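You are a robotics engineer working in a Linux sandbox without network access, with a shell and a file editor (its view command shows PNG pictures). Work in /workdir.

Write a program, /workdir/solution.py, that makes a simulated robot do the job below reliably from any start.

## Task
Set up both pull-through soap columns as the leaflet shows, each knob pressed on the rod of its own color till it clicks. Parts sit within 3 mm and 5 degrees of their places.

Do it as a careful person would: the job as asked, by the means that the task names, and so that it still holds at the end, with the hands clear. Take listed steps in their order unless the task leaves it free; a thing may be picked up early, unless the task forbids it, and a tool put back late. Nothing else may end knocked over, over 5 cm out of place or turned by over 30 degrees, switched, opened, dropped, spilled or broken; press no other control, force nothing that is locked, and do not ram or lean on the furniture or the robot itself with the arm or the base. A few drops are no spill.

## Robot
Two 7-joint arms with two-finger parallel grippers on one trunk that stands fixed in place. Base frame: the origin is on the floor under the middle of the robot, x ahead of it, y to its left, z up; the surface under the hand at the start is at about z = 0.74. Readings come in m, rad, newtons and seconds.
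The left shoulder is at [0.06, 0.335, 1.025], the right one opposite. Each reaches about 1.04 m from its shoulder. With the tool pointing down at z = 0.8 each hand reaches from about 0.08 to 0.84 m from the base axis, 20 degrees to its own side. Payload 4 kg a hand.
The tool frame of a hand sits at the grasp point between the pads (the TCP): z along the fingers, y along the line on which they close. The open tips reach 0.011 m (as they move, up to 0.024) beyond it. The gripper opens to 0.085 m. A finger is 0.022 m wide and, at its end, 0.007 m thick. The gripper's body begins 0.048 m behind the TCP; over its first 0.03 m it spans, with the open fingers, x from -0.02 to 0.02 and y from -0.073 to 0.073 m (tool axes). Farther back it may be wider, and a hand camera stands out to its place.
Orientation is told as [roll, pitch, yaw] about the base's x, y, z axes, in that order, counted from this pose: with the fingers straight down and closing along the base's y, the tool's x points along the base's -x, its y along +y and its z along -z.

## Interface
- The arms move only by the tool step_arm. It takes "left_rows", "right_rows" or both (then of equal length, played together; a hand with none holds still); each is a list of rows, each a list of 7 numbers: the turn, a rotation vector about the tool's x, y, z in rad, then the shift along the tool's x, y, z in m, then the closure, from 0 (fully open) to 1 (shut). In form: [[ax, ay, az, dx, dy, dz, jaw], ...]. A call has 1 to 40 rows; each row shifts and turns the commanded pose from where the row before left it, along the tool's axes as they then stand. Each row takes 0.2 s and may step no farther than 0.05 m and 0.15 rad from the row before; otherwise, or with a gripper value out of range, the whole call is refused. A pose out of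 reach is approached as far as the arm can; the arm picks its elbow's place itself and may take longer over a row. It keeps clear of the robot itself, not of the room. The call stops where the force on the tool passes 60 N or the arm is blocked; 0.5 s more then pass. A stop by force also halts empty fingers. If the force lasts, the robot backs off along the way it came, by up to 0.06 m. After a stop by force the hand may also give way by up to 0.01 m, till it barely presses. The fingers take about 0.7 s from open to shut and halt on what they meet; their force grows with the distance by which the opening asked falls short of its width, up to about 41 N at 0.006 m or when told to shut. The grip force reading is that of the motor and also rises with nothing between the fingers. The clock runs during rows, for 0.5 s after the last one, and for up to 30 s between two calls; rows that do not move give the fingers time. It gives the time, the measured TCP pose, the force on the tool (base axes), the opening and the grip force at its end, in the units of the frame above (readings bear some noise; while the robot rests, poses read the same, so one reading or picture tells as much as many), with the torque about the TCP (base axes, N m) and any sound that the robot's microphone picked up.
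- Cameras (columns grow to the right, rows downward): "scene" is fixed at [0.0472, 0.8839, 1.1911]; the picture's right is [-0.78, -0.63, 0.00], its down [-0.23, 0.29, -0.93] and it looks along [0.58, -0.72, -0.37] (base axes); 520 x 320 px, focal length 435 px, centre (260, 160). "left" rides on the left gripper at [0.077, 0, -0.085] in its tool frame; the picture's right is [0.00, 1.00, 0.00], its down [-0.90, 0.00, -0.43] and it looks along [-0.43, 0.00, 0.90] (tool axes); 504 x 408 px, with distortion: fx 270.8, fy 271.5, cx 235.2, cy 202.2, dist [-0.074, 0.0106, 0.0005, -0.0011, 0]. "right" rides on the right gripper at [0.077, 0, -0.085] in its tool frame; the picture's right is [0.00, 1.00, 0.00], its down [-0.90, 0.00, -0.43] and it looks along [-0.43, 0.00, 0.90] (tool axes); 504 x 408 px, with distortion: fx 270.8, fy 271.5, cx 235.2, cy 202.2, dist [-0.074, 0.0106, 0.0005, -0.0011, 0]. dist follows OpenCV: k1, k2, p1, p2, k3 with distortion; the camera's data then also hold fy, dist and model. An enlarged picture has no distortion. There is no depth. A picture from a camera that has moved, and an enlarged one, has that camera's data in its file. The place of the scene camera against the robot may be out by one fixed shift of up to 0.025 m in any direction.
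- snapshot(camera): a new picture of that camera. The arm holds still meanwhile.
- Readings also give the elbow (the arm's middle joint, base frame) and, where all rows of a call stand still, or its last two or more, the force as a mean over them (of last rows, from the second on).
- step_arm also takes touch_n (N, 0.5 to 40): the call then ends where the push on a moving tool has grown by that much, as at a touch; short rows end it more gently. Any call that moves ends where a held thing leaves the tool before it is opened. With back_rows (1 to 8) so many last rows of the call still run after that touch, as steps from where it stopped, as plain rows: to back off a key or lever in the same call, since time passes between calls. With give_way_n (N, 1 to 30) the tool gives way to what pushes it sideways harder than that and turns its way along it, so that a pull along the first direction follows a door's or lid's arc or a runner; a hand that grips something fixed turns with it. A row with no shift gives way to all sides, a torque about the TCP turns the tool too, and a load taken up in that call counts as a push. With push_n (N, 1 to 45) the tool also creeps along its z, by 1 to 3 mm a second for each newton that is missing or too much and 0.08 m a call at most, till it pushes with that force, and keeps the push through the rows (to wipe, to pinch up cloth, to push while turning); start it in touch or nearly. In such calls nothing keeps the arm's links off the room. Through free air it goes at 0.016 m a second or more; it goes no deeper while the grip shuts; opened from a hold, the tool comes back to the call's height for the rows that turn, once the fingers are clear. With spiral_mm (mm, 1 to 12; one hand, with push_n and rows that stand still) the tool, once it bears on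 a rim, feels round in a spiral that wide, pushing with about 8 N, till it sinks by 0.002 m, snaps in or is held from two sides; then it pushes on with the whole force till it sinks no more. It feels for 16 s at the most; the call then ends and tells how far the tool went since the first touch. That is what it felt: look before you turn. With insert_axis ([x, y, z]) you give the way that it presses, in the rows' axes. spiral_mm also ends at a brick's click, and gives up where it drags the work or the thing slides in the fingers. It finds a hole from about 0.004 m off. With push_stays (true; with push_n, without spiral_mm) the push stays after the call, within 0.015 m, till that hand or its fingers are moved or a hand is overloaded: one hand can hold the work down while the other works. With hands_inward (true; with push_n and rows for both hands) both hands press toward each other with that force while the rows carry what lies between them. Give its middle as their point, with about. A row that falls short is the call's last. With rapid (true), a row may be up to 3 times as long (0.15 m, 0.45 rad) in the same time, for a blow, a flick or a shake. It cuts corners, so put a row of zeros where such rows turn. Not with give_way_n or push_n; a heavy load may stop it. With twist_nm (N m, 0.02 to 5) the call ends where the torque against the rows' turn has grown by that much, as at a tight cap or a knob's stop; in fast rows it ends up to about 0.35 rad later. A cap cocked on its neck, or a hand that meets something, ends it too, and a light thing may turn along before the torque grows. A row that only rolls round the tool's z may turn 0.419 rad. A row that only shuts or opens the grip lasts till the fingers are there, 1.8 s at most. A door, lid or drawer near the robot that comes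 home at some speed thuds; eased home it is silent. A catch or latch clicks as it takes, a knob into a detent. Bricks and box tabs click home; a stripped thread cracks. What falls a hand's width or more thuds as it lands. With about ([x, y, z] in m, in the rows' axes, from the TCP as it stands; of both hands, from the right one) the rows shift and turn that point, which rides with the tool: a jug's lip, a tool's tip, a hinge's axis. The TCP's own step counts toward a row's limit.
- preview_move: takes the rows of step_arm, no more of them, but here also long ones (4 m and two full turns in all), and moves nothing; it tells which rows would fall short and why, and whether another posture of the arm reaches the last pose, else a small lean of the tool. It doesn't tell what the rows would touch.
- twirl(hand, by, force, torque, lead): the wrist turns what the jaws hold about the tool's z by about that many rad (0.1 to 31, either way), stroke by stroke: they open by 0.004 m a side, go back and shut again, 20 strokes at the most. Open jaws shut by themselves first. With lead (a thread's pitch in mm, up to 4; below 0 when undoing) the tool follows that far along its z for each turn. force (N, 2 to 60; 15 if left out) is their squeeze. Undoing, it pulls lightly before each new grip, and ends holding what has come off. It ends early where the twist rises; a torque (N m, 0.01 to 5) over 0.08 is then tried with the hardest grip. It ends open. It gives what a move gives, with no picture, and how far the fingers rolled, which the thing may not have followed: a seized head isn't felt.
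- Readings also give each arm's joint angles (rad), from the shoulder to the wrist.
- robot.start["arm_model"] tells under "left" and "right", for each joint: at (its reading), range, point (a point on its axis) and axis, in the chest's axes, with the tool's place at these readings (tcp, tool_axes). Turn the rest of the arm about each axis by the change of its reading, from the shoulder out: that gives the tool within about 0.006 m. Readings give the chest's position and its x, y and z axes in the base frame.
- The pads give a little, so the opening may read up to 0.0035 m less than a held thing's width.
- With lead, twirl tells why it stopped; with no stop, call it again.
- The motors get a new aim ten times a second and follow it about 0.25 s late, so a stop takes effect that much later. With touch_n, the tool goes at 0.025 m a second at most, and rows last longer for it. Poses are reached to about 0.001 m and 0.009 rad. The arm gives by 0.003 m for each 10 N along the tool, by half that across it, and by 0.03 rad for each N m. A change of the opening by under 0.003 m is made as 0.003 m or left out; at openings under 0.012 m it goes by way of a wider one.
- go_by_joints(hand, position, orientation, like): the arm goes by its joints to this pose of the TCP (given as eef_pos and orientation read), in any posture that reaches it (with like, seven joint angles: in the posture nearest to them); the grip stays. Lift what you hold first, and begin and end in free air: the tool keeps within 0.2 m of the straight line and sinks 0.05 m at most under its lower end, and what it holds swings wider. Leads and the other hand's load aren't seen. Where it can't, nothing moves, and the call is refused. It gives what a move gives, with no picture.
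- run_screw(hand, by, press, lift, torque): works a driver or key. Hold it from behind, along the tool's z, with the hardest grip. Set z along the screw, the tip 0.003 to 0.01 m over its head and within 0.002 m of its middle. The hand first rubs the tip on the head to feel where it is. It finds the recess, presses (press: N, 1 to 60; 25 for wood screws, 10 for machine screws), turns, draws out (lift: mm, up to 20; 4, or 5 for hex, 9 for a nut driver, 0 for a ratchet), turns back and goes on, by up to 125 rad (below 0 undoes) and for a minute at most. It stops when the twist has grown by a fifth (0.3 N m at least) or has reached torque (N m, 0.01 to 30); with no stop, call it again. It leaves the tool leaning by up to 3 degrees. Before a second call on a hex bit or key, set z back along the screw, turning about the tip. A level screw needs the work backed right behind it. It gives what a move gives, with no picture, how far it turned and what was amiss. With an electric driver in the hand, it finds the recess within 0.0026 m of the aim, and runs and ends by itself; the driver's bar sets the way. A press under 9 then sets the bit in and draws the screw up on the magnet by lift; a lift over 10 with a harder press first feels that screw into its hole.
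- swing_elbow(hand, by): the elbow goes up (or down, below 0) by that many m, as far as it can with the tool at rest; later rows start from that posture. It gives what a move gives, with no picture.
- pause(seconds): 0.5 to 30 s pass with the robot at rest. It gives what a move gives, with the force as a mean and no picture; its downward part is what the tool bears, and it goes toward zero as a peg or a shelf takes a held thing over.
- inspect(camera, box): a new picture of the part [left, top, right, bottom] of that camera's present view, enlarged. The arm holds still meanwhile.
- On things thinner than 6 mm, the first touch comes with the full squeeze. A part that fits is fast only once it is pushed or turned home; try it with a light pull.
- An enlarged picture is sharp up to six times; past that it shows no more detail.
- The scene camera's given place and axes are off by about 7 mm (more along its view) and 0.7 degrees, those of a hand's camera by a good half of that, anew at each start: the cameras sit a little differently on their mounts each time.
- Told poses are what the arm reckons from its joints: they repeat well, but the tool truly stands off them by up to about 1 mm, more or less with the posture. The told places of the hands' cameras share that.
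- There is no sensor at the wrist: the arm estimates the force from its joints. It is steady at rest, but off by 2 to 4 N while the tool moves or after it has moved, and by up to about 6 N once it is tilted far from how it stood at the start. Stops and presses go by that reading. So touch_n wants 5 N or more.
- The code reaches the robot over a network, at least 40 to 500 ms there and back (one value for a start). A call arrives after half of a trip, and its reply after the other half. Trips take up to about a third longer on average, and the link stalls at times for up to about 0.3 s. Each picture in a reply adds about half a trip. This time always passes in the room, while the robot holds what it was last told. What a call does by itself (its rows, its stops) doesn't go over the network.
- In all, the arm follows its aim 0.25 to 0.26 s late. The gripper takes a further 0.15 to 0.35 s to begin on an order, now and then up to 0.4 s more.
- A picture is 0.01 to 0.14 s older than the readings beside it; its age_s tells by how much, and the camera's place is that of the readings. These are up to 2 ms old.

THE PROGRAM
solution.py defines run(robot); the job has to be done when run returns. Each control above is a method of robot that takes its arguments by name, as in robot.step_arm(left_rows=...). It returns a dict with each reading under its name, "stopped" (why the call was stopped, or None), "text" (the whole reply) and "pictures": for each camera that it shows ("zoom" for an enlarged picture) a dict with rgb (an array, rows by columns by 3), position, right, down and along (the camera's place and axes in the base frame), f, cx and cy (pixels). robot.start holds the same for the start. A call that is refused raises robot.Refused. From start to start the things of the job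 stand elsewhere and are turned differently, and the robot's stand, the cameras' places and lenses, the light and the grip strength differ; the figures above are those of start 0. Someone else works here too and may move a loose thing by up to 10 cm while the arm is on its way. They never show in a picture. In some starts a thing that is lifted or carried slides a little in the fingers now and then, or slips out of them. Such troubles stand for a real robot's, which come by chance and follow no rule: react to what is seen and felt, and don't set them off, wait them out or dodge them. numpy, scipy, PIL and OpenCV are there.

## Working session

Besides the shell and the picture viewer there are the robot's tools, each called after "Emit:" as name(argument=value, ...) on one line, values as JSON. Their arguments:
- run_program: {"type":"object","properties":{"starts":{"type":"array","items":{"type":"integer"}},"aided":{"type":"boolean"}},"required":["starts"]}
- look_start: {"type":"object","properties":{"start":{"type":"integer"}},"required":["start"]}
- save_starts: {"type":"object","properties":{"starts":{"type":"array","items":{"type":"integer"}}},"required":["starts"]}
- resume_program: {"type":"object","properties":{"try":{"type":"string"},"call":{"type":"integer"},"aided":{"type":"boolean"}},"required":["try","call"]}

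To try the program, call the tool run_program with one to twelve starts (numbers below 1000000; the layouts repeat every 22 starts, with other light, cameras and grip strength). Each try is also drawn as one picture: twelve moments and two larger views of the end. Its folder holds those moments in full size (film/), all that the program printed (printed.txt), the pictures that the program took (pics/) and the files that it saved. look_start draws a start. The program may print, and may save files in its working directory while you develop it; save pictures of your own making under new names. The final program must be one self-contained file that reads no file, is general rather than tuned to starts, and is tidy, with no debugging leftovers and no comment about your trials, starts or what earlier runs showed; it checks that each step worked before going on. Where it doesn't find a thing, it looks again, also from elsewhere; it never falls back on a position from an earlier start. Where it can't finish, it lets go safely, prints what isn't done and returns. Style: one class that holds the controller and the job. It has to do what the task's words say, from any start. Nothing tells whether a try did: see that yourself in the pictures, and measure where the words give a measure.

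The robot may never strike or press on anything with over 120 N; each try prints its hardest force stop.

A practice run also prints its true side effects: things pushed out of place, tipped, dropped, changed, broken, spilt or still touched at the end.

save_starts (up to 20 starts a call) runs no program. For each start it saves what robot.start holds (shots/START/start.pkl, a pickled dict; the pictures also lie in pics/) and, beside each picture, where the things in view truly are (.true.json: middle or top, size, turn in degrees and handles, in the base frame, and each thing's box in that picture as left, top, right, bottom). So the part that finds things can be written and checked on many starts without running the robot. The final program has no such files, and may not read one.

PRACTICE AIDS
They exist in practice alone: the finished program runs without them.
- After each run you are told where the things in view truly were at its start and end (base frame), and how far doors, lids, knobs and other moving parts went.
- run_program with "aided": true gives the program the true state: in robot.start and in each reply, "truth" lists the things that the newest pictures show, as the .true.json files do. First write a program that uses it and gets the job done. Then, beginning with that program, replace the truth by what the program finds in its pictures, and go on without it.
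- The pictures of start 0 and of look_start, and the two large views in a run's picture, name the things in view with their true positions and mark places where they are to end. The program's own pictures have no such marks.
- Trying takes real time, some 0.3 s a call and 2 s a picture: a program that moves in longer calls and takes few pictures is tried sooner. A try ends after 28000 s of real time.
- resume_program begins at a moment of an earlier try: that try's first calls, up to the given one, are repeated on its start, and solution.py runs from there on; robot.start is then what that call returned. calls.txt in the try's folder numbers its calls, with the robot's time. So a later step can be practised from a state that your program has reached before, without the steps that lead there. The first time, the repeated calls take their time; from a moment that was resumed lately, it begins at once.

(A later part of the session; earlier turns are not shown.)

```bash
cd /workdir && cat src/a_vision.py
```

```text
"""Sets up the two pull-through soap columns in the order that the leaflet shows.

Every thing on the table is a small model that is fitted to the edges and colours
in the pictures of the hand cameras. The cameras are calibrated on the stand. Each
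part is measured before it is gripped, in the grip, and again where it has been put.
"""
import functools
import itertools
from types import SimpleNamespace as Record

import cv2
import numpy as np
from scipy.optimize import least_squares
from scipy.spatial.transform import Rotation

MM = 1e-3
TABLE = 0.74
UP = np.array([0.0, 0.0, 1.0])
PARTS = ('cup', 'yoke', 'tube', 'rod', 'guide', 'knob')

# The plan of the table: the corner of the first cell, the cell's size and the cell count.
PLAN_CORNER = np.array([0.14, -0.68])
CELL = 2 * MM
PLAN_SIZE = (440, 680)


# ---------------------------------------------------------------- geometry

def rotation(vector):
    return Rotation.from_rotvec(vector).as_matrix()


def rotation_vector(matrix):
    return Rotation.from_matrix(matrix).as_rotvec()


def unit(vectors):
    return vectors / (np.linalg.norm(vectors, axis=-1, keepdims=True) + 1e-12)


def frame(axes=np.eye(3), origin=(0, 0, 0)):
    pose = np.eye(4)
    pose[:3, :3], pose[:3, 3] = axes, origin
    return pose


def inverse(pose):
    return frame(pose[:3, :3].T, -pose[:3, :3].T @ pose[:3, 3])


def apply(pose, points):
    return np.asarray(points) @ pose[:3, :3].T + pose[:3, 3]


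def shifted(pose, shift):
    return frame(pose[:3, :3], pose[:3, 3] + shift)


def nudged(pose, step, pivot):
    """The pose shifted by step[:3] and turned by step[3:] about the pivot."""
    turn = rotation(step[3:])
    return frame(turn @ pose[:3, :3], turn @ (pose[:3, 3] - pivot) + pivot + step[:3])


def swing(start, end):
    """The rotation vector that takes one direction to another by the shortest way."""
    axis = np.cross(start, end)
    return unit(axis) * np.arctan2(np.linalg.norm(axis), np.dot(start, end))


def tilt_of(pose):
    return np.arccos(np.clip(pose[2, 2], -1, 1))


def heading_of(pose):
    return np.arctan2(pose[1, 0], pose[0, 0])


def wrapped(angle, period=2 * np.pi):
    return (angle + period / 2) % period - period / 2


def ramp(value, zero, one):
    return np.clip((value - zero) / (one - zero), 0, 1)


# ---------------------------------------------------------------- models, in mm

def disc(radius, low, high, x=0):
    return x, 0, radius, radius, low, high, 1


def block(half_x, half_y, low, high, x=0, y=0):
    return x, y, half_x, half_y, low, high, 0


def circle(radius, z, x=0, count=16):
    angle = np.arange(count) * 2 * np.pi / count
    return np.stack([x + radius * np.cos(angle), radius * np.sin(angle), np.full(count, z)], 1)


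def lattice(xs, ys, zs):
    return np.array(list(itertools.product(xs, ys, zs)), float)


def rectangle(half_x, half_y, z, share=0.92):
    a, b = half_x * share, half_y * share
    return ([((-a, s * half_y, z), (a, s * half_y, z)) for s in (-1, 1)]
            + [((s * half_x, -b, z), (s * half_x, b, z)) for s in (-1, 1)])


def corners(solid):
    """The points whose hull is the solid."""
    x, y, half_x, half_y, low, high, is_round = solid
    if is_round:
        return np.vstack([circle(half_x, z, x, 24) for z in (low, high)])
    return lattice((x - half_x, x + half_x), (y - half_y, y + half_y), (low, high))


def model(solids, holes=(), rims=(), lines=(), barrels=(), dome=(), marks=(), spacing=3.0, **facts):
    """A shape: its solids less its holes, the edges that it shows, and marks that bear its colour.

    A rim is (x, radius, z), a barrel (x, radius, low, high) and the dome a profile of (radius, z).
    """
    points, tangents = [np.zeros((0, 3))], [np.zeros((0, 3))]
    for x, radius, z in rims:
        ring = circle(radius, z, x, max(10, round(2 * np.pi * radius / spacing)))
        points.append(ring)
        tangents.append(np.cross(UP, ring - [x, 0, z]))
    for start, end in np.reshape(lines, (-1, 2, 3)):
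        points.append(np.linspace(start, end, max(3, round(np.linalg.norm(end - start) / spacing))))
        tangents.append(np.tile(end - start, (len(points[-1]), 1)))
    to_metres = np.array([MM] * 6 + [1])
    solids = np.reshape(solids, (-1, 7)) * to_metres
    hull = np.vstack([corners(solid) for solid in solids])
    centre = (hull.min(0) + hull.max(0)) / 2
    return Record(solids=solids, holes=np.reshape(holes, (-1, 7)) * to_metres, hull=hull, centre=centre,
                  size=np.linalg.norm(hull - centre, axis=1).max(), spacing=spacing * MM,
                  points=np.vstack(points) * MM, tangents=unit(np.vstack(tangents)),
                  barrels=np.reshape(barrels, (-1, 4)) * MM, dome=np.reshape(dome, (-1, 2)) * MM,
                  marks=np.reshape(marks, (-1, 3)) * MM, **facts)


def both(*rows):
    """Rows that begin with an x, each at that x and at its mirror image."""
    return [(side * row[0], *row[1:]) for row in rows for side in (-1, 1)]


def fingertip(opening):
    """How far the fingers reach beyond the TCP at this opening, in m."""
    return np.sqrt(0.057 ** 2 - (opening / 2 - 0.0058) ** 2) - 0.0326


def finger_solids(opening):
    tip, inner = fingertip(opening) / MM, opening / MM / 2
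    return [block(half_x, (outer - start) / 2, tip - back, tip - front, y=side * (inner + (outer + start) / 2))
            for half_x, start, outer, front, back in ((11, 0, 7.5, 0, 18), (12, 0, 18, 18, 38), (19, -4, 31, 38, 68))
            for side in (-1, 1)] + [block(21, 50 + inner * 0.55, -95, -48)]


DOME = [(12.5 * np.cos(a) ** 0.75, 15.5 + 6.5 * np.sin(a) ** 0.75) for a in np.linspace(0, np.pi / 2, 40)]

# level: the height of the edges by which a thing is first found. is_round: a turn about its axis is no change.
SHAPES = {
    'stand': model([block(119.7, 51.8, 0, 24), block(24, 10.5, 24, 66), *both(disc(3, 66, 75, 14))],
                   holes=both(disc(30.2, 18, 40, 64)), rims=both((64, 29.7, 18), (64, 31.64, 24), (14, 1.8, 75)),
                   lines=rectangle(119.45, 51.6, 24) + rectangle(23.8, 10.3, 65.6, 0.8), spacing=4,
                   marks=lattice(np.linspace(-110, 110, 12), np.linspace(-42, 42, 5), [20]),
                   level=24, is_round=False),
    'board': model([block(110, 155, 0, 6)], lines=rectangle(110, 155, 6), spacing=10,
                   marks=lattice(np.linspace(-100, 100, 9), np.linspace(-145, 145, 12), [6]),
                   level=6, is_round=False),
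    'ring': model([disc(29, 0, 12)], holes=[disc(23, 6, 13)], rims=[(0, 29, 12), (0, 23, 12), (0, 29, 6), (0, 23, 6)],
                  marks=circle(26, 12, count=32), level=12, is_round=True),
    'leaflet': model([block(96.5 - x / 2, 210, 0, (x + 12) * 1.98, x / 2) for x in range(0, 133, 11)],
                     lines=[((-96.5, -200, 1), (-96.5, 200, 1)), ((37.5, -200, 265), (37.5, 200, 265)),
                            *[((-96.5, y, 1), (37.5, y, 265)) for y in (-210, 210)]], spacing=10,
                     marks=[(-96.5 + 0.506 * z, y, z) for z in (3, 10) for y in range(-200, 201, 10)],
                     level=3, is_round=False),
    'cup': model([disc(29.7, 0, 20)], holes=[disc(26.5, 4, 21)], barrels=[(0, 29.7, 3, 18)],
                 rims=[(0, 29.7, 20), (0, 29.7, 1.1), (0, 27.68, 20), (0, 26.5, 4)],
                 marks=np.vstack([circle(24, 10, count=24), circle(12, 10, count=12)]), level=20, is_round=True),
    'yoke': model([block(38, 12.05, 0, 8.8), *both(disc(34, 0, 8.8, 64))],
                  holes=both(disc(26.9, -1, 10, 64), disc(3.6, -1, 10, 14)),
                  rims=both((64, 34, 8.5), (64, 34, 0.3), (64, 28, 8.8), (64, 26.9, 0), (14, 4.67, 8.8), (14, 3.6, 0)),
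                  lines=[((-29, y, z), (29, y, z)) for y in (-12.05, 12.05) for z in (0.3, 8.5)],
                  marks=np.vstack([circle(30.5, 6, -64, 24), circle(30.5, 6, 64, 24),
                                   lattice(range(-28, 29, 8), (-8, 8), [6])]), level=9, is_round=False),
    'tube': model([disc(25.8, 0, 90)], holes=[disc(23.4, -1, 91)], barrels=[(0, 25.8, 4, 86)],
                  rims=[(0, 25.8, 90), (0, 23.4, 90), (0, 25.8, 0), (0, 23.4, 0)], level=90, is_round=True),
    'rod': model([disc(22.1, 0, 2.5), disc(4, 2.5, 125)], rims=[(0, 22.1, 2.5), (0, 22.1, 0), (0, 2.7, 126)],
                 barrels=[(0, 4, 12, 123)], marks=circle(19, 2, count=24), level=3, is_round=True),
    'guide': model([disc(28, 6, 15), disc(23, 0, 6)], holes=[disc(18, -1, 16)], barrels=[(0, 28, 7, 14)],
                   rims=[(0, 28, 15), (0, 28, 6), (0, 18, 15), (0, 9.5, 15), (0, 4.6, 15), (0, 23, 0), (0, 18, 0)],
                   marks=circle(23, 11, count=24), level=15, is_round=True),
    'knob': model([disc(12.5, 0, 17), disc(9, 17, 21.5)], holes=[disc(6, -1, 3)], rims=[(0, 12.5, 0), (0, 6, 0)],
                  barrels=[(0, 12.5, 1.5, 15)], dome=DOME, spacing=2,
                  marks=np.vstack([circle(8.5, 4, count=10), circle(8.5, 15, count=10)]), level=14, is_round=True),
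}


def new_thing(kind, colour, pose=None, shape=None):
    return Record(kind=kind, colour=colour, shape=shape or SHAPES[kind], pose=pose, match=0.0, evidence=0.0)


def moved(thing, pose):
    return Record(**{**vars(thing), 'pose': pose})


def centre_of(thing):
    return apply(thing.pose, thing.shape.centre)


def pivot_of(thing):
    return apply(thing.pose, UP * thing.shape.level * MM)


def gap(one, other):
    return np.linalg.norm(centre_of(one) - centre_of(other))


def hides(shape, points, eye, margin):
    """Which points the shape, grown by the margin, hides from the eye; all in the shape's own frame."""
    reach = np.linalg.norm(eye - points, axis=1)
    dx, dy, dz = ((eye - points) / reach[:, None] + 1e-9).T

    def slab(start, step, low, high):
        ends = (low - start) / step, (high - start) / step
        return np.minimum(*ends), np.maximum(*ends)

    def passage(solids, grow):
        x, y, half_x, half_y, low, high, is_round = solids.T[..., None]
        x, y, half_x, half_y = points[:, 0] - x, points[:, 1] - y, half_x + grow, half_y + grow
        (x0, x1), (y0, y1) = slab(x, dx, -half_x, half_x), slab(y, dy, -half_y, half_y)
        z0, z1 = slab(points[:, 2], dz, low - grow, high + grow)
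        flat = dx * dx + dy * dy
        middle = -(x * dx + y * dy) / flat
        half = np.sqrt(np.maximum(middle ** 2 - (x * x + y * y - half_x ** 2) / flat, 0))
        return (np.maximum(np.where(is_round, middle - half, np.maximum(x0, y0)), np.maximum(z0, 0)),
                np.minimum(np.where(is_round, middle + half, np.minimum(x1, y1)), np.minimum(z1, reach)))

    enter, leave = passage(shape.solids, margin)
    inside = leave - enter
    if len(shape.holes):
        start, end = passage(shape.holes, -margin)
        inside -= np.maximum(np.minimum(leave[:, None], end) - np.maximum(enter[:, None], start), 0).sum(1)
    return (inside > 0.1 * MM).any(0)


def outline(shape, eye):
    """Points on the shape's edges and silhouettes that the eye sees, and their tangents."""
    points, tangents = [shape.points], [shape.tangents]
    for x, radius, low, high in shape.barrels:
        bearing = np.arctan2(eye[1], eye[0] - x)
        spread = np.arccos(min(1, radius / (np.hypot(eye[0] - x, eye[1]) + 1e-9)))
        heights = np.linspace(low, high, max(2, round((high - low) / shape.spacing)))
        for angle in (bearing - spread, bearing + spread) if spread > 0.2 else ():
            points.append(lattice([x + radius * np.cos(angle)], [radius * np.sin(angle)], heights))
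            tangents.append(np.tile(UP, (len(heights), 1)))
    points, tangents = np.vstack(points), np.vstack(tangents)
    seen = ~hides(shape, points, eye, -0.2 * MM)
    points, tangents = points[seen], tangents[seen]
    if len(shape.dome):
        outward, slope = circle(1, 0, count=48)[:, None], unit(np.gradient(shape.dome, axis=0))
        surface = outward * shape.dome[:, :1] + UP * shape.dome[:, 1:]
        normals = outward * slope[:, 1:] - UP * slope[:, :1]
        facing = ((eye - surface) * normals).sum(2)
        limb = np.nonzero(facing[:, :-1] * facing[:, 1:] < 0)
        points = np.vstack([points, surface[limb]])
        tangents = np.vstack([tangents, unit(np.cross(normals[limb], eye - surface[limb]))])
    return points, tangents


# ---------------------------------------------------------------- pictures

def new_view(picture, hand, blockers):
    """A picture, with the things in it that ride on the hand."""
    axes = Rotation.from_matrix(np.transpose([picture['right'], picture['down'], picture['along']])).as_matrix()
    told = frame(axes, picture['position'])
    return Record(hand=hand, told=told, camera=told, f=picture['f'], blockers=blockers, gray=None, cache={},
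                  middle=np.array([picture['cx'], picture['cy']]) - 0.5,
                  image=cv2.GaussianBlur(np.asarray(picture['rgb'], np.float32), (0, 0), 0.7))


def project(view, points):
    local = apply(inverse(view.camera), points)
    return view.middle + view.f * local[..., :2] / np.maximum(local[..., 2:], 1e-3)


def sample(image, pixels):
    pixels = pixels.astype(np.float32)
    return cv2.remap(image, pixels[..., 0], pixels[..., 1], cv2.INTER_LINEAR, borderMode=cv2.BORDER_REPLICATE)


def in_sight(view, points, others):
    """Which points lie in the picture with none of the other things before them."""
    pixels, eye = project(view, points), view.camera[:3, 3]
    seen = ((pixels > 4) & (pixels < np.array(view.image.shape[1::-1]) - 5)).all(1)
    for other in [*view.blockers, *others]:
        if not seen.any():
            break
        offset = centre_of(other) - eye
        if np.linalg.norm(np.cross(unit(points[seen] - eye), offset), axis=1).min() < other.shape.size + 2 * MM:
            back = inverse(other.pose)
            margin = {'hand': 1.0, 'board': -1.0, 'ring': -0.5}.get(other.kind, 0.5) * MM
            seen[seen] = ~hides(other.shape, apply(back, points[seen]), apply(back, eye), margin)
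    return seen


def tint(image, gray, colour):
    """How much each pixel has the colour, from 0 to 1, judged against the gray of the table."""
    red, green, blue = np.log((image + 4) / (gray.astype(np.float32) + 4)).transpose(2, 0, 1)
    warm, yellow, light = red - green, green - blue, np.maximum(red, green)
    if colour == 'orange':
        return ramp(warm, 0.34, 0.48) * ramp(yellow, 0.1, 0.25)
    if colour == 'brown':
        return ramp(warm, 0.17, 0.24) * ramp(warm, 0.55, 0.42) * ramp(yellow, 0.15, 0.25) * ramp(light, -0.9, -0.5)
    if colour == 'tan':
        return ramp(warm, 0.04, 0.09) * ramp(warm, 0.24, 0.18) * ramp(yellow, 0.1, 0.18) * ramp(light, -0.4, -0.1)
    if colour == 'pink':
        return ramp(warm, 0.15, 0.3) * ramp(yellow, 0.12, 0.0)
    if colour == 'teal':
        return ramp(warm, -0.12, -0.25)
    if colour == 'white':
        return ramp(np.hypot(warm, yellow), 0.2, 0.1) * ramp(light, -0.05, min(0.3, np.log(255 / gray.max())))
    return ramp(np.hypot(warm, yellow), 0.25, 0.12) * ramp(light, -0.3, -0.6)
< truncated lines 327-344 >
...ew.cache:
        if key[1]:
            view.cache[key] = cv2.GaussianBlur(layer(view, name, 0), (0, 0), key[1])
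        else:
            view.cache[key] = edge_field(view.image) if name == 'edges' else tint(view.image, view.gray, name)
    return view.cache[key]


# ---------------------------------------------------------------- fitting a model to pictures

def trace(thing, view, others):
    """Where the thing's edges and marks lie in the view, and how they move with its pose."""
    eye, axes, pivot = view.camera[:3, 3], view.camera[:3, :3], pivot_of(thing)
    points, tangents = outline(thing.shape, apply(inverse(thing.pose), eye))
    count = len(points)
    points = apply(thing.pose, np.vstack([points, thing.shape.marks]))
    seen = in_sight(view, points, others)
    tangents, points = tangents[seen[:count]] @ thing.pose[:3, :3].T, points[seen]
    if len(tangents) < 8:
        return None
    local = (points - eye) @ axes
    by_shift = (axes.T[:2] - (local[:, :2] / local[:, 2:])[..., None] * axes[:, 2]) * (view.f / local[:, 2, None, None])
    along = unit((by_shift[:len(tangents)] @ tangents[..., None])[..., 0])
    normals = along[:, ::-1] * [-1, 1]
    return Record(view=view, points=points, pixels=project(view, points), count=len(normals), normals=normals,
                  doubled=np.stack([normals[:, 0] ** 2 - normals[:, 1] ** 2, 2 * normals.prod(1)], 1),
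                  motion=np.concatenate([by_shift, np.cross((points - pivot)[:, None], by_shift)], 2),
                  scale=view.f / np.median(local[:, 2]), share=seen[:count].mean())


def traces(thing, views, others):
    return [found for found in (trace(thing, view, others) for view in views) if found]


def agreement(thing, found, steps, blur):
    """For each small change of the pose: how well the edges agree, and how well the colour does."""
    edges, colours = [], [np.zeros((len(steps), 0))]
    for part in found:
        pixels = part.pixels + (steps @ part.motion.reshape(-1, 6).T).reshape(len(steps), -1, 2)
        field = sample(layer(part.view, 'edges', blur * part.scale), pixels[:, :part.count])
        edges.append(field[..., 0] * part.doubled[:, 0] + field[..., 1] * part.doubled[:, 1])
        if thing.colour and len(part.pixels) > part.count:
            colours.append(sample(layer(part.view, thing.colour, blur * part.scale), pixels[:, part.count:]))
    colours = np.hstack(colours)
    return np.hstack(edges).mean(1), colours.mean(1) if colours.size else np.ones(len(steps))


def freedom(thing, doubt):
    """The pose's doubts (sideways, height, tilt, heading) as columns of steps; a round thing has no spin."""
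    sideways, height, tilt, heading = doubt
    turns = thing.pose[:3, :3] * [tilt, tilt, 1e-6 if thing.shape.is_round else heading]
    return np.block([[np.diag([sideways, sideways, height]), np.zeros((3, 3))], [np.zeros((3, 3)), turns]])


def search(thing, views, others, doubt):
    """The pose near the thing's that agrees best with the pictures, by random steps that grow shorter."""
    random, drift = np.random.default_rng(0), np.zeros(6)
    lever = 0.6 * np.linalg.norm(thing.shape.hull - UP * thing.shape.level * MM, axis=1).max()
    limits = np.array(doubt)[[0, 0, 1, 2, 2, 3]] * [1, 1, 1, lever, lever, 0 if thing.shape.is_round else lever]
    stride = max(limits[0], min(limits.max(), 2 * limits[0]))
    while stride > 0.5 * MM:
        found, basis = traces(thing, views, others), freedom(thing, doubt)
        if not found:
            break
        best = np.zeros(6)
        for share in (1, 0.6):
            trials = random.normal(size=(300, 6)) * np.minimum(1, stride * share / (limits + 1e-9))
            trials = best + np.vstack([np.zeros(6), trials])
            edges, colours = agreement(thing, found, trials @ basis.T, 0.45 * stride)
            best = trials[np.argmax(edges + 0.3 * colours - 0.004 * ((drift + trials) ** 2).sum(1))]
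        thing, drift, stride = moved(thing, nudged(thing.pose, basis @ best, pivot_of(thing))), drift + best, stride * 0.62
    return thing


def edge_offsets(part, reach):
    """How far along its normal each point's edge lies in the picture, in pixels, and which have one."""
    steps = np.arange(-reach - 1, reach + 1.01, 0.5)
    normals, line = part.normals[:, None], part.pixels[:part.count, None]
    profile = sum(sample(part.view.image, line + normals * steps[:, None] + side * normals[..., ::-1] * [-1, 1])
                  for side in (-1.5, 0, 1.5)) / 3
    slope = np.linalg.norm(profile[:, 2:] - profile[:, :-2], axis=2)
    before, here, after = slope[:, :-2], slope[:, 1:-1], slope[:, 2:]
    merit = ((here > before) & (here >= after) & (here > 2)) * np.sqrt(here) * np.exp(-2 * (steps[2:-2] / reach) ** 2)
    peak = np.arange(part.count), merit.argmax(1)
    fine = 0.25 * (before - after)[peak] / np.minimum((before - 2 * here + after)[peak], -1e-6)
    return steps[2:-2][peak[1]] + np.clip(fine, -0.5, 0.5), merit[peak] > 0


def refine(thing, views, others, doubt):
    """The pose by least squares on the edges, with how well it then agrees with the pictures."""
    drift = np.zeros(6)
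    for reach in np.array([1.6, 1.2, 0.9, 0.7, 0.5, 0.5]) * MM:
        found, basis = traces(thing, views, others), freedom(thing, doubt)
        if not found:
            break
        rows, offsets, widths = [], [], []
        for part in found:
            pixels = max(2.0, np.round(reach * part.scale))
            offset, valid = edge_offsets(part, pixels)
            rows.append((part.normals[:, None] @ part.motion[:part.count])[valid, 0] @ basis)
            offsets.append(offset[valid])
            widths.append(np.full(valid.sum(), max(0.6, pixels / 4)))
        rows, offsets, widths, step = np.vstack(rows), np.hstack(offsets), np.hstack(widths), np.zeros(6)
        for _ in range(4):
            weighted = rows.T / (widths ** 2 + (offsets - rows @ step) ** 2)
            step = np.linalg.solve(weighted @ rows + np.eye(6), weighted @ offsets - drift)
        thing, drift = moved(thing, nudged(thing.pose, basis @ step, pivot_of(thing))), drift + step
    return judged(thing, views, others)


def judged(thing, views, others):
    """The thing with its match (1 is perfect) and with the evidence for it, which grows with what is seen."""
    thing, found = moved(thing, thing.pose), traces(thing, views, others)
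    thing.match, thing.evidence = 0.0, 0.0
    if found:
        edges, colours = agreement(thing, found, np.zeros((1, 6)), 0)
        thing.match = edges[0] * ramp(colours[0], 0.05, 0.4)
        thing.evidence = (thing.match - 0.3) * sum(part.count for part in found)
    return thing


def fit(thing, views, others, doubt):
    return refine(search(thing, views, others, doubt), views, others, doubt)


# ---------------------------------------------------------------- searching the table

def to_cells(points):
    return (np.asarray(points)[..., :2] - PLAN_CORNER) / CELL


def plan_pixels(view, height):
    """Where the plan's cells lie in the view, on the plane at that height."""
    return project(view, np.dstack([*(np.indices(PLAN_SIZE) * CELL + PLAN_CORNER[:, None, None]), np.full(PLAN_SIZE, height)]))


def silhouettes(view, things, grow):
    """The pixels that these things cover, and so many more around them."""
    mask = np.zeros(view.image.shape[:2], np.uint8)
    for thing in things:
        for solid in thing.shape.solids:
            pixels = project(view, apply(thing.pose, corners(solid)))
            cv2.fillConvexPoly(mask, cv2.convexHull(np.rint(np.clip(pixels, -2e4, 2e4)).astype(np.int32)), 1)
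    return cv2.dilate(mask, np.ones((2 * grow + 1, 2 * grow + 1))) > 0


def unexplained(view, things):
    """The view without what the hand and the known things account for."""
    solid = [thing for thing in things if thing.kind != 'board']
    free = ~silhouettes(view, solid + view.blockers, 3)
    rims = np.zeros(free.shape, bool)
    for board in things:
        if board.kind == 'board':
            area = silhouettes(view, [board], 2)
            rims |= area & (cv2.erode(area.astype(np.uint8), np.ones((11, 11))) == 0)
    cache = {('edges', 0): layer(view, 'edges', 0) * (free & ~rims)[..., None]}
    return Record(**{**vars(view), 'cache': cache, 'free': free})


def table_gray(views):
    """The colour of the bare table top in these views."""
    colours = []
    for view in views:
        points = lattice(np.arange(0.35, 0.7, 0.01), np.arange(-0.5, 0.5, 0.01), [TABLE])
        colours.extend(sample(view.image, project(view, points[in_sight(view, points, [])])[None])[0])
    colours = np.array(colours)
    return np.median(colours[(np.ptp(colours, axis=1) < 0.28 * colours.max(1)) & (colours.max(1) > 50)], 0)


def table_plan(views, height, colour):
    """The views' edge fields and their tint of that colour, laid over each other on the plane at that height."""
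    layers, cover = np.zeros((*PLAN_SIZE, 3), np.float32), np.full(PLAN_SIZE, 0.5, np.float32)
    for view in views:
        pixels = plan_pixels(view, height)
        valid = ((pixels > 2) & (pixels < np.array(view.image.shape[1::-1]) - 3)).all(2)
        valid &= sample(view.free.astype(np.float32), pixels) > 0.5
        field = sample(layer(view, 'edges', 0), pixels)[valid]
        angle = np.arctan2(field[:, 1], field[:, 0]) / 2
        across = [(np.gradient(pixels, axis=axis)[valid] * np.c_[np.cos(angle), np.sin(angle)]).sum(1) for axis in (0, 1)]
        angle, strength = 2 * np.arctan2(across[1], across[0]), np.hypot(*field.T)
        tone = sample(layer(view, colour, 0), pixels)[valid] if colour else 0 * angle
        layers[valid] += np.c_[strength * np.cos(angle), strength * np.sin(angle), tone]
        cover += valid
    return cv2.split(cv2.GaussianBlur(layers / cover[..., None], (0, 0), 0.7))


def candidates(thing, attitudes, views, count):
    """The likeliest poses of the thing anywhere on the table, each with one of the given attitudes."""
    shape, upright = thing.shape, attitudes[0][2, 2] > 0.9
    foot = TABLE + (4 * MM if thing.kind in PARTS else 0) - (shape.hull @ attitudes[0][2]).min()
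    height = foot + (shape.level * MM if upright else shape.centre @ attitudes[0][2])
    layers = table_plan(views, height, thing.colour)
    half = int(shape.size / CELL) + 10
    best, which = np.full(PLAN_SIZE, -1.0), np.zeros(PLAN_SIZE, int)
    for index, axes in enumerate(attitudes):
        pose, kernel = frame(axes, [0, 0, foot] - axes @ shape.centre * [1, 1, 0]), np.zeros((3, 2 * half + 1, 2 * half + 1))
        points, tangents = outline(shape, apply(inverse(pose), [0, 0, 3]))
        points, tangents, marks = apply(pose, points), tangents @ axes.T, apply(pose, shape.marks)
        near = abs(points[:, 2] - height) < (15 if upright else 30) * MM
        angles = 2 * np.arctan2(tangents[near, 0], -tangents[near, 1])
        for plane, values in zip(kernel, (np.cos(angles), np.sin(angles))):
            np.add.at(plane, tuple(np.rint(points[near, :2] / CELL + half).astype(int).T), values / len(angles))
        if len(marks):
            cells, area = np.rint(marks[:, :2] / CELL + half).astype(np.int32), np.zeros(kernel.shape[1:], np.uint8)
            cv2.fillConvexPoly(area, cv2.convexHull(cells[:, ::-1].copy()), 1)
            around = cv2.dilate(area, np.ones((19, 19))) > cv2.dilate(area, np.ones((11, 11)))
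            np.add.at(kernel[2], tuple(cells.T), 1 / len(cells))
            kernel[2] -= 0.8 * around / around.sum()
        response = sum(cv2.filter2D(plane, -1, part, borderType=cv2.BORDER_CONSTANT) for plane, part in zip(layers, kernel))
        best, which = np.maximum(best, response), np.where(response > best, index, which)
    poses = []
    for _ in range(count):
        cell = np.unravel_index(best.argmax(), PLAN_SIZE)
        if best[cell] > 0.06:
            axes = attitudes[which[cell]]
            poses.append(frame(axes, [*(PLAN_CORNER + np.array(cell) * CELL), foot] - axes @ shape.centre * [1, 1, 0]))
        cv2.circle(best, cell[::-1], max(8, half // 3), -1, -1)
    return poses


def attitudes(kind, way):
    """The turns in which a thing may rest: way is 'upright', 'lying' or 'inverted'."""
    if kind == 'leaflet':
        return [rotation(UP * angle) for angle in np.radians(np.arange(-45, 46, 5))]
    if way == 'lying':
        lean = rotation([0, np.radians(98 if kind == 'rod' else 92), 0])
        return [rotation(UP * angle) @ lean for angle in np.radians(np.arange(0, 360, 15))]
    flip = rotation([np.pi * (way == 'inverted'), 0, 0])
    return [rotation(UP * angle) @ flip for angle in np.radians([0] if SHAPES[kind].is_round else np.arange(0, 180, 6))]


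def clearest(thing, views, others, count):
    """The views, each from a place of its own, that show the thing best."""
    chosen = []
    for part in sorted(traces(thing, views, others), key=lambda part: -part.share * np.sqrt(part.scale)):
        if all(np.linalg.norm(part.view.camera[:3, 3] - view.camera[:3, 3]) > 0.01 for view in chosen):
            chosen.append(part.view)
    return chosen[:count]


def other_attitudes(thing):
    """The thing at its present place in every way in which it could rest there."""
    turns = [np.eye(3)]
    if thing.shape.is_round:
        turns += [rotation(0.3 * axis) for axis in circle(1, 0, count=4)]
    else:
        turns = [rotation(UP * (heading_of(thing.pose) + angle)) for angle in (-0.12, 0, 0.12)]
    if thing.kind == 'knob':
        turns += attitudes('knob', 'lying')[::3]
    if thing.kind in ('cup', 'guide', 'knob'):
        turns += attitudes(thing.kind, 'inverted')
    anchor = UP * thing.shape.level * MM if thing.kind in ('tube', 'rod') else thing.shape.centre
    return [moved(thing, frame(axes, apply(thing.pose, anchor) - axes @ anchor)) for axes in turns]


def levelled(pose):
    return frame(rotation(UP * heading_of(pose)), [*pose[:2, 3], TABLE])


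def mount_correction(stand, sightings):
    """The camera's true pose in its told one, from views of the stand that were each fitted on their own."""
    def as_pose(values):
        return frame(rotation(values[3:]), values[:3])

    def residuals(values):
        mount, place, *slips = values.reshape(-1, 6) * doubts
        pose, parts = nudged(level, place, level[:3, 3]), [values]
        for (seen, part), slip in zip(sightings, slips):
            view = Record(**{**vars(part.view), 'camera': part.view.told @ as_pose(slip) @ as_pose(mount)})
            pixels = project(view, apply(pose @ inverse(seen.pose), part.points[:part.count]))
            parts.append(((pixels - part.pixels[:part.count]) * part.normals).sum(1) / 0.6)
        return np.hstack(parts)

    level = levelled(stand.pose)
    doubts = np.array([[4, 4, 4, 7, 7, 7], [20, 20, 0.4, 0.1, 0.1, 100]] + [[0.4] * 3 + [1.2] * 3] * len(sightings)) * MM
    mount, place = least_squares(residuals, np.zeros(doubts.size), method='lm').x.reshape(-1, 6)[:2] * doubts[:2]
    return as_pose(mount), nudged(level, place, level[:3, 3])
```

```bash
cd /workdir && sed -n 325,346p src/a_vision.py; sed -n 1,400p src/b_job.py
```

```text
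        return ramp(np.hypot(warm, yellow), 0.2, 0.1) * ramp(light, -0.05, min(0.3, np.log(255 / gray.max())))
    return ramp(np.hypot(warm, yellow), 0.25, 0.12) * ramp(light, -0.3, -0.6)


def edge_field(image):
    """The directions of sharp edges as doubled angles: about 1 long on an edge, near 0 in grain and soft shade."""
    detail = image - cv2.GaussianBlur(image, (0, 0), 3)
    gx, gy = cv2.Sobel(detail, -1, 1, 0), cv2.Sobel(detail, -1, 0, 1)
    xx, yy, xy = (cv2.GaussianBlur(cv2.transform(a * b, np.ones((1, 3))), (0, 0), 0.7)
                  for a, b in ((gx, gx), (gy, gy), (gx, gy)))
    energy = xx + yy
    grain = float(np.percentile(energy[::3, ::3], 40))
    scale = np.maximum(energy, 0.15 * cv2.dilate(energy, np.ones((7, 7)))) + 3 * grain + 4
    return np.dstack([xx - yy, 2 * xy]) / scale[..., None]


def layer(view, name, blur):
    """The view's edge field or one of its tints, blurred by about that many pixels."""
    key = name, 0 if blur < 1.2 else min(16, 2 ** round(np.log2(blur)))
    if key not in view.cache:
        if key[1]:
            view.cache[key] = cv2.GaussianBlur(layer(view, name, 0), (0, 0), key[1])


# ---------------------------------------------------------------- the arms and the room that they need

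DOWN = np.diag([-1.0, 1.0, -1.0])
FULL_OPENING = 0.085
CRUISE = TABLE + 0.19  # an empty hand travels no lower than this, above whatever may have been moved
SURVEY_HEIGHT = TABLE + 0.29
WRIST_SOLIDS = [disc(42, -175, -95), disc(47, -330, -175), block(34, 22, -120, -72, x=73),
                block(26, 45, -185, -140, x=66), block(11, 25, -135, -88, x=-51)]


def tool_pose(state):
    """The pose for a state (x, y, z, lean about x, lean about y, heading)."""
    return frame(rotation([*state[3:5], 0]) @ rotation(UP * state[5]) @ DOWN, state[:3])


def bearing(arm, point):
    return np.arctan2(point[1] - arm.shoulder[1], point[0] - arm.shoulder[0])


def tool_state(arm, pose, roll=2.7):
    """The state for a pose, with the heading counted so that the wrist's roll is near the given one."""
    lean, outward = swing(-UP, pose[:3, 2]), bearing(arm, apply(pose, -0.309 * UP))
    heading = heading_of(rotation(-lean) @ pose[:3, :3] @ DOWN)
    middle = outward + arm.side * roll
    return np.array([*pose[:3, 3], *lean[:2], middle + wrapped(heading - middle)])


def strain(arm, pose):
    """How near the pose brings the arm to its limits: 0 is easy and 1 is out of reach."""
    upper, fore = 0.4208, 0.3143
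    wrist = apply(pose, -0.309 * UP) - arm.shoulder
    distance = np.linalg.norm(wrist)
    slope = np.arcsin(wrist[2] / distance) - np.arccos(np.clip((fore ** 2 + distance ** 2 - upper ** 2) / (2 * fore * distance), -1, 1))
    bend = np.arccos(np.clip((np.cos(slope) * unit(wrist * [1, 1, 0]) + np.sin(slope) * UP) @ pose[:3, 2], -1, 1))
    return max(ramp(distance, 0.68, 0.727), ramp(distance, 0.30, 0.255), ramp(bend, 1.8, 2.0))


def roll_of(arm, pose):
    return arm.side * (tool_state(arm, pose)[5] - bearing(arm, apply(pose, -0.309 * UP)))


def surface(solids, spacing):
    """Points all over the solids, at most so many m apart."""
    points = []
    for x, y, half_x, half_y, low, high, is_round in solids:
        xs, ys, zs = (np.linspace(a, b, int((b - a) / spacing) + 2)
                      for a, b in ((x - half_x, x + half_x), (y - half_y, y + half_y), (low, high)))
        if is_round:
            points += [circle(radius, z, x, int(7 * radius / spacing) + 4) for z in zs
                       for radius in (np.arange(half_x, 0, -spacing) if z in (low, high) else [half_x])]
        else:
            points += [lattice(xs[[0, -1]], ys, zs), lattice(xs, ys[[0, -1]], zs), lattice(xs, ys, zs[[0, -1]])]
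    return np.unique(np.vstack(points), axis=0)


@functools.lru_cache
def hand_cloud(*openings):
    """Points on the fingertips and on the rest of the hand at these openings, in the tool's frame."""
    fingers = [model(finger_solids(opening)).solids for opening in openings]
    return (surface(np.vstack([solids[:2] for solids in fingers]), 4 * MM),
            surface(np.vstack([solids[2:] for solids in fingers] + [model(WRIST_SOLIDS).solids]), 15 * MM))


def relief(things):
    """Height maps of the things, widened by 2, 8 and 16 mm."""
    heights = np.full(PLAN_SIZE, TABLE, np.float32)
    pieces = [apply(thing.pose, corners(solid)) for thing in things for solid in thing.shape.solids]
    for piece in sorted(pieces, key=lambda piece: piece[:, 2].max()):
        cv2.fillConvexPoly(heights, cv2.convexHull(np.rint(to_cells(piece)[:, ::-1]).astype(np.int32)), piece[:, 2].max())
    tight, loose, wide = (cv2.dilate(heights, cv2.getStructuringElement(cv2.MORPH_ELLIPSE, (size, size))) for size in (3, 9, 17))
    return Record(tight=tight, loose=loose, wide=wide)


def clearance(poses, cloud, heights):
    """For each pose, the least height of the cloud's points over the map."""
    poses = np.asarray(poses)
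    points = cloud @ poses[:, :3, :3].transpose(0, 2, 1) + poses[:, None, :3, 3]
    cells = np.clip(np.rint(to_cells(points)).astype(int), 0, np.array(PLAN_SIZE) - 1)
    return (points[..., 2] - heights[cells[..., 0], cells[..., 1]]).min(1)


def crowding(poses, openings, ground, least):
    """For each pose, a cost for how little room the hand has; infinite where it does not fit."""
    tips, rest = hand_cloud(*openings)
    fits = (clearance(poses, tips, ground.tight) > least) & (clearance(poses, rest, ground.loose) > 3 * MM)
    cost = 0.6 * (clearance(poses, tips, ground.loose) < least) + 0.4 * (clearance(poses, rest, ground.wide) < 8 * MM)
    return np.where(fits, cost, np.inf)


def route(arm, start, end, cloud, ground, floor):
    """Three legs (up, across and down) between two states that keep the cloud off everything, or None."""
    span = (end - start)[:2]
    is_short = np.linalg.norm(span) < 0.06 and np.abs(end - start)[3:].max() < 0.4
    heights, margin = (ground.loose, 5 * MM) if is_short else (ground.wide, 14 * MM)
    share = np.linspace(0, 1, 4 + int(np.linalg.norm(span) / 0.01 + np.abs(end - start)[3:].max() / 0.1))
    options = []
    for bend in (0,) if is_short else (0, -0.07, 0.07, -0.14, 0.14):
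        line = start + share[:, None] * (end - start)
        line[:, :2] += bend * np.sin(np.pi * share)[:, None] * unit(span[::-1] * [-1, 1])
        lack = margin - clearance([tool_pose(state) for state in line], cloud, heights)
        height = max([0 if is_short else floor, *(line[:, 2] + lack)[lack > 0]])
        line[:, 2] = np.interp(share, (0, 1), np.maximum((start[2], end[2]), height))
        if all(strain(arm, tool_pose(state)) < 1 for state in line[2::3]):
            options.append((line[:, 2].mean() + 0.25 * abs(bend), [np.array([start, line[0]]), line, np.array([line[-1], end])]))
    return min(options, key=lambda option: option[0])[1] if options else None


def paced(states, shift, turn):
    """Poses along the states, eased at both ends, at most that shift and that turn apart."""
    steps = np.diff(states, axis=0)
    effort = np.r_[0, np.cumsum(np.maximum(np.linalg.norm(steps[:, :3], axis=1) / shift,
                                           (np.linalg.norm(steps[:, 3:5], axis=1) + abs(steps[:, 5])) / turn))]
    if effort[-1] < 1e-3:
        return []
    share = np.linspace(0, 1, int(1.3 * effort[-1]) + 2)[1:]
    share -= 0.3 * np.sin(2 * np.pi * share) / (2 * np.pi)
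    return [tool_pose(np.array([np.interp(at * effort[-1], effort, column) for column in states.T])) for at in share]


def straight(start, end, shift):
    """Poses on the straight line to the end, at most that shift apart."""
    turn, way = rotation_vector(end[:3, :3] @ start[:3, :3].T), end[:3, 3] - start[:3, 3]
    count = 1 + int(max(np.linalg.norm(way) / shift, np.linalg.norm(turn) / 0.1))
    return [nudged(start, np.r_[way, turn] * (index + 1) / count, start[:3, 3]) for index in range(count)]


def as_rows(start, poses, jaw):
    steps = [inverse(before) @ after for before, after in zip([start, *poses], poses)]
    return [[*map(float, rotation_vector(step[:3, :3])), *map(float, step[:3, 3]), float(jaw)] for step in steps]


def apart(one, other):
    """The distance and the angle between two poses."""
    return np.linalg.norm(one[:3, 3] - other[:3, 3]), np.linalg.norm(rotation_vector(one[:3, :3] @ other[:3, :3].T))


# ---------------------------------------------------------------- the job

# In mm. width: between the pads; tips, top: the lowest and the highest place for the pads on the standing part;
# waist: where the lying part is gripped. Over the stand's foot, seat: where the part's foot ends;
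# entries: where it first meets a hole or a pin, and of which part; aside: a step back to see past the held part.
HANDLING = {
    'cup': Record(width=59.4, tips=9, top=20, waist=12, seat=18, entries=[(24, None)], aside=0),
    'yoke': Record(width=24.1, tips=1.8, top=9, waist=5, seat=66, entries=[(75, None)], aside=0),
    'tube': Record(width=51.6, tips=66, top=90, waist=66, seat=22, entries=[(75, 'yoke'), (38, 'cup')], aside=0),
    'rod': Record(width=8, tips=101, top=126, waist=62, seat=22, entries=[(112, 'tube')], aside=30),
    'guide': Record(width=56, tips=3.5, top=15, waist=10, seat=106, entries=[(148, 'rod'), (112, 'tube')], aside=45),
    'knob': Record(width=25, tips=5, top=17, waist=13, seat=133, entries=[(148, 'rod')], aside=20),
}
POCKET = 64 * MM

# The leaflet's order: (part, colour, pocket), where pocket 1 is the left one.
ORDER = [('cup', 'orange', -1), ('cup', 'orange', 1), ('yoke', 'black', 0), ('tube', None, 1), ('tube', None, -1),
         ('rod', 'teal', -1), ('rod', 'pink', 1), ('guide', 'white', 1), ('guide', 'white', -1),
         ('knob', 'teal', -1), ('knob', 'pink', 1)]

# How far a pose may be off: sideways, in height, in tilt and in heading.
DOUBT = {'leaflet': (0.012, 0.002, 0.004, 0.05), 'stand': (0.006, 0.001, 0.002, 0.05),
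         'board': (0.008, 0.0003, 0.001, 0.05), 'ring': (0.003, 0.0005, 0.001, 0.01)}
LOOSE_DOUBT = (0.004, 0.003, 0.13, 0.06)
SEATED_DOUBT = (0.0015, 0.0006, 0.008, 0.02)
FOUND, CONVINCING = 0.38, 0.62  # matches at which a thing counts as seen, and as seen beyond doubt


def is_lying(pose):
    return tilt_of(pose) > 0.9


def grips(part):
    """Ways to hold the part, as (cost, the tool's pose in the part's frame, the opening before the grip)."""
    facts, options = HANDLING[part.kind], []
    width = facts.width * MM
    leans = (50, 58, 66, 90) if is_lying(part.pose) else (0, 12, 22, 30)
    for lean, sign, higher, room in itertools.product(np.radians(leans), (1, -1), (0, 2, 4), (17, 9)):
        if (lean or sign > 0) and (higher < 3 or part.kind != 'yoke'):
            axes = rotation([0, sign * lean, 0]) @ DOWN
            if is_lying(part.pose):
                height, depth = facts.waist, (12 if part.kind == 'tube' else 4.5) - higher / 2
            else:
                tips = facts.tips + higher + 11 * np.sin(lean)
                height = max(tips, (tips + facts.top) / 2)
                depth = (height - tips) / np.cos(lean)
            origin = UP * height * MM + axes[:, 2] * (depth * MM - fingertip(width))
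            options.append((2.5 * lean + 0.25 * higher + 0.7 * (room < 10), frame(axes, origin), width + room * MM))
    return sorted(options, key=lambda option: option[0])


def spun(pose, hold, tool, count):
    """The tool's poses for a part at that pose, turned about its axis; the first is the one nearest to the tool."""
    if is_lying(pose):
        first = np.arctan2(pose[2, 1], pose[2, 0])
    elif count > 2:
        wanted = pose[:3, :3].T @ tool[:3, 1]
        first = np.arctan2(wanted[1], wanted[0]) - np.arctan2(hold[1, 1], hold[0, 1])
    else:
        first = 0
    return [pose @ frame(rotation(UP * (first + index * 2 * np.pi / count))) @ hold for index in range(count)]


def approach_of(pose):
    return UP if is_lying(pose) else pose[:3, 2]


class ColumnSetup:
    """Drives the arms, keeps track of the things on the table and works through the leaflet."""

    def __init__(self, robot):
        self.robot, self.readings, self.heard = robot, dict(robot.start), ''
        self.arms = [self.new_arm('left', 1), self.new_arm('right', -1)]
        self.leaflet, self.stand = new_thing('leaflet', 'white'), new_thing('stand', 'brown')
        self.steps = [Record(kind=kind, colour=colour, pocket=pocket, part=None, done=False, failures=0)
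                      for kind, colour, pocket in ORDER]
        parts = [new_thing(kind, colour) for kind, colour, _ in ORDER]
        self.things = [self.leaflet, self.stand, *(new_thing('board', 'tan') for _ in range(2)),
                       *(part for part in parts if part.colour), *(new_thing('ring', 'brown') for _ in range(2)),
                       *(part for part in parts if not part.colour)]
        self.surveys = 0

    def new_arm(self, name, side):
        arm = Record(name=name, side=side, shoulder=np.array([0.06, 0.335 * side, 1.025]), lens=self.readings['pictures'][name],
                     mount=None, gray=None, jaw=0.0, load=None, hold=None, goal=None, is_parked=False)
        arm.aim = self.tool(arm)
        arm.camera = inverse(arm.aim) @ new_view(arm.lens, name, []).told
        return arm

    # ------------------------------------------------------------ moving

    def tool(self, arm):
        axes = Rotation.from_euler('xyz', self.readings[arm.name + '_orientation']).as_matrix() @ DOWN
        return frame(axes, self.readings[arm.name + '_eef_pos'])

    def opening(self, arm):
        return float(np.clip(self.readings[arm.name + '_width'], 0, FULL_OPENING))

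    def state(self, arm):
        return tool_state(arm, arm.aim, 2.9 - self.readings[arm.name + '_joint angles'][6])

    def drive(self, arm, poses, **options):
        """Plays the poses and keeps track of the commanded pose. Returns why it stopped early, if it did."""
        arm.is_parked = False
        for first in range(0, len(poses), 40):
            batch = poses[first:first + 40]
            reply = self.robot.step_arm(**{arm.name + '_rows': as_rows(arm.aim, batch, arm.jaw)}, **options)
            self.readings.update(reply)
            self.heard += reply['text']
            tool, aim = self.tool(arm), batch[-1]
            distance, angle = apart(tool, aim)
            shift = (tool - aim)[:3, 3] * (1 if reply['stopped'] or distance > 2.5 * MM else 0.25)
            turn = rotation_vector(tool[:3, :3] @ aim[:3, :3].T) * (1 if angle > 0.04 else 0.2)
            arm.aim = nudged(aim, np.r_[shift, turn], aim[:3, 3])
            if arm.load:
                arm.load.pose = tool @ inverse(arm.hold)
                self.check_load(arm, reply['stopped'])
            if reply['stopped'] or distance > 0.015 or angle > 0.1:
                return reply['stopped'] or 'the pose is out of reach'
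        return None

    def check_load(self, arm, was_stopped):
        if was_stopped and 'as was asked' not in was_stopped:
            self.readings.update(self.robot.pause(seconds=1.0))
        if not self.is_gripping(arm, arm.load):
            part, arm.load = arm.load, None
            part.pose = None
            raise RuntimeError(f'the {part.kind} slipped out of the {arm.name} hand')

    def is_gripping(self, arm, part):
        return -4.5 < self.opening(arm) / MM - HANDLING[part.kind].width < 2.5

    def set_opening(self, arm, opening):
        arm.jaw = float(np.clip(1 - opening / FULL_OPENING, 0, 1))

    def cloud(self, arm, openings, load=None, hold=None):
        tips, rest = hand_cloud(*(round(opening, 3) for opening in openings))
        carried = [apply(inverse(hold), surface(load.shape.solids, 8 * MM))] if load else []
        return np.vstack([tips[::3], rest, *carried])

    def move(self, arm, goal, floor=CRUISE):
        """Takes the hand to the goal, over and around whatever is in the way."""
        openings = [self.opening(arm)] + ([] if arm.load else [FULL_OPENING * (1 - arm.jaw)])
        cloud, ground = self.cloud(arm, openings, arm.load, arm.hold), relief(self.others())
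        legs = route(arm, self.state(arm), tool_state(arm, goal), cloud, ground, 0 if arm.load else floor)
        if legs is None:
            raise RuntimeError(f'there is no free way for the {arm.name} hand')
        poses = []
        for leg in legs:
            part = paced(leg, 0.035 if arm.load else 0.045, 0.14)
            poses += part + part[-1:]
        stopped = self.drive(arm, poses or [goal])
        if stopped:
            raise RuntimeError(f'the {arm.name} hand was stopped: {stopped}')
        if apart(self.tool(arm), goal)[0] > 2.5 * MM:
            self.drive(arm, straight(arm.aim, goal, 0.01) + [goal])

    def slide(self, arm, shift, step=0.02):
        return self.drive(arm, straight(arm.aim, shifted(arm.aim, shift), step))

    def park(self, arm):
        if not arm.is_parked:
            if not arm.load:
                self.set_opening(arm, FULL_OPENING)
            self.move(arm, tool_pose([0.35, 0.45 * arm.side, SURVEY_HEIGHT + 0.02, 0, 0, 0.85 * arm.side]),
                      CRUISE if self.surveys else SURVEY_HEIGHT)
            arm.is_parked = True

    def take_turn(self, arm):
        for other in self.arms:
            if other is not arm:
                self.park(other)

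    def can_follow(self, arm, goals):
        """Whether the robot itself expects to reach these poses one after the other."""
        states = [self.state(arm)] + [tool_state(arm, goal) for goal in goals]
        poses = [pose for leg in zip(states, states[1:]) for pose in paced(np.array(leg), 0.6, 1.4)]
        try:
            return 'every row is in reach' in self.robot.preview_move(**{arm.name + '_rows': as_rows(arm.aim, poses, arm.jaw)})['text']
        except self.robot.Refused:
            return True

    # ------------------------------------------------------------ looking

    def others(self, thing=None):
        """The things that stand on the table at known places, but for this one."""
        return [other for other in self.things
                if other is not thing and other.pose is not None and all(other is not arm.load for arm in self.arms)]

    def look(self, arm, around=(), margin=0.012, box=None):
        """A picture from the hand's camera: the whole view, or enlarged around these things."""
        tool, lens = self.tool(arm), arm.lens
        size = np.array(lens['rgb'].shape[1::-1])
        if around:
            local = apply(inverse(tool @ arm.camera), np.vstack([apply(thing.pose, thing.shape.hull) for thing in around]))
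            rays = np.clip(local[:, :2] / np.maximum(local[:, 2:], 0.02), -1.2, 1.2)
            pixels = lens['f'] * rays * (1 + lens['dist'][0] * (rays ** 2).sum(1))[:, None] + [lens['cx'], lens['cy']]
            extent = np.ptp(pixels, axis=0) + 2 * margin * lens['f'] / max(0.05, local[:, 2].min())
            extent = size * np.clip((extent / size).max(), 0.2, 1)
            corner = np.clip((pixels.min(0) + pixels.max(0) - extent) / 2, 0, size - extent)
            box = [*corner, *(corner + extent)]
        picture = self.robot.inspect(camera=arm.name, box=[int(edge) for edge in box or [0, 0, *size]])['pictures']['zoom']
        blockers = [new_thing('hand', None, tool, model(finger_solids(self.opening(arm))))]
        view = new_view(picture, arm.name, blockers + ([moved(arm.load, arm.load.pose)] if arm.load else []))
        self.calibrate_view(arm, view)
        return view

    @staticmethod
    def calibrate_view(arm, view):
        view.gray, view.camera = arm.gray, view.told if arm.mount is None else view.told @ arm.mount

    def adopt(self, thing, found):
        """Takes over a fitted pose; what sits on the stand goes along with it."""
        pose = found.pose
        if thing is self.stand:
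            wanted = np.pi / 2 if thing.pose is None else heading_of(thing.pose)
            if abs(wrapped(heading_of(pose) - wanted)) > np.pi / 2:
                pose = pose @ frame(rotation(UP * np.pi))
            for step in self.steps:
                if step.done:
                    step.part.pose = pose @ inverse(thing.pose) @ step.part.pose
        elif thing.kind in ('tube', 'yoke') and tilt_of(pose) > 2.2:
            pose = pose @ frame(rotation([np.pi, 0, 0]), 2 * thing.shape.centre)
        thing.pose = pose

    def sightings(self, thing, views, others, ways):
        """Fits of the thing at the likeliest places in the views, the best first."""
        views, fits = [unexplained(view, others) for view in views], []
        wide = views if thing.kind == 'tube' else [view for view in views if view.f < 300] or views
        for way in ways:
            for pose in candidates(thing, attitudes(thing.kind, way), wide, 5 if thing.kind == 'tube' else 3):
                guess = moved(thing, pose)
                fits.append(fit(guess, clearest(guess, views, others, 3), others, DOUBT.get(thing.kind, LOOSE_DOUBT)))
        return sorted((found for found in fits if found.match > FOUND and self.is_possible(found, others)),
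                      key=lambda found: -found.evidence)

    @staticmethod
    def is_possible(thing, others):
        """Whether the part would rest on something, outside of its like."""
        if thing.kind not in PARTS:
            return True
        hull = apply(thing.pose, thing.shape.hull)
        below = clearance([np.eye(4)], hull, relief(others).loose)[0]
        return (hull[:, 2].min() > TABLE - 6 * MM and below < 8 * MM
                and all(gap(thing, other) > 0.03 for other in others if other.kind == thing.kind))

    def find(self, thing, views):
        """Searches the views for the thing, however it rests. Returns the best fit, or None."""
        others = self.others(thing)
        fits = self.sightings(thing, views, others, ['upright'])
        if thing.kind in PARTS and not (fits and fits[0].match > (0.5 if thing.kind == 'tube' else CONVINCING)):
            ways = {'yoke': [], 'tube': ['lying'], 'rod': ['lying'], 'knob': []}.get(thing.kind, ['inverted', 'lying'])
            fits += self.sightings(thing, views, others, ways)
        return max(fits, key=lambda found: found.evidence, default=None)

    def survey(self):
        """Looks over the whole table with both hands and finds every thing that is not on the stand."""
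        views, shift = {}, 0.035 * np.array([(0, 0), (1, 1), (-1, -1), (1, -1), (-1, 1)][self.surveys % 5])
        for arm in self.arms:
            self.take_turn(arm)
            if not arm.load:
                self.set_opening(arm, FULL_OPENING)
```

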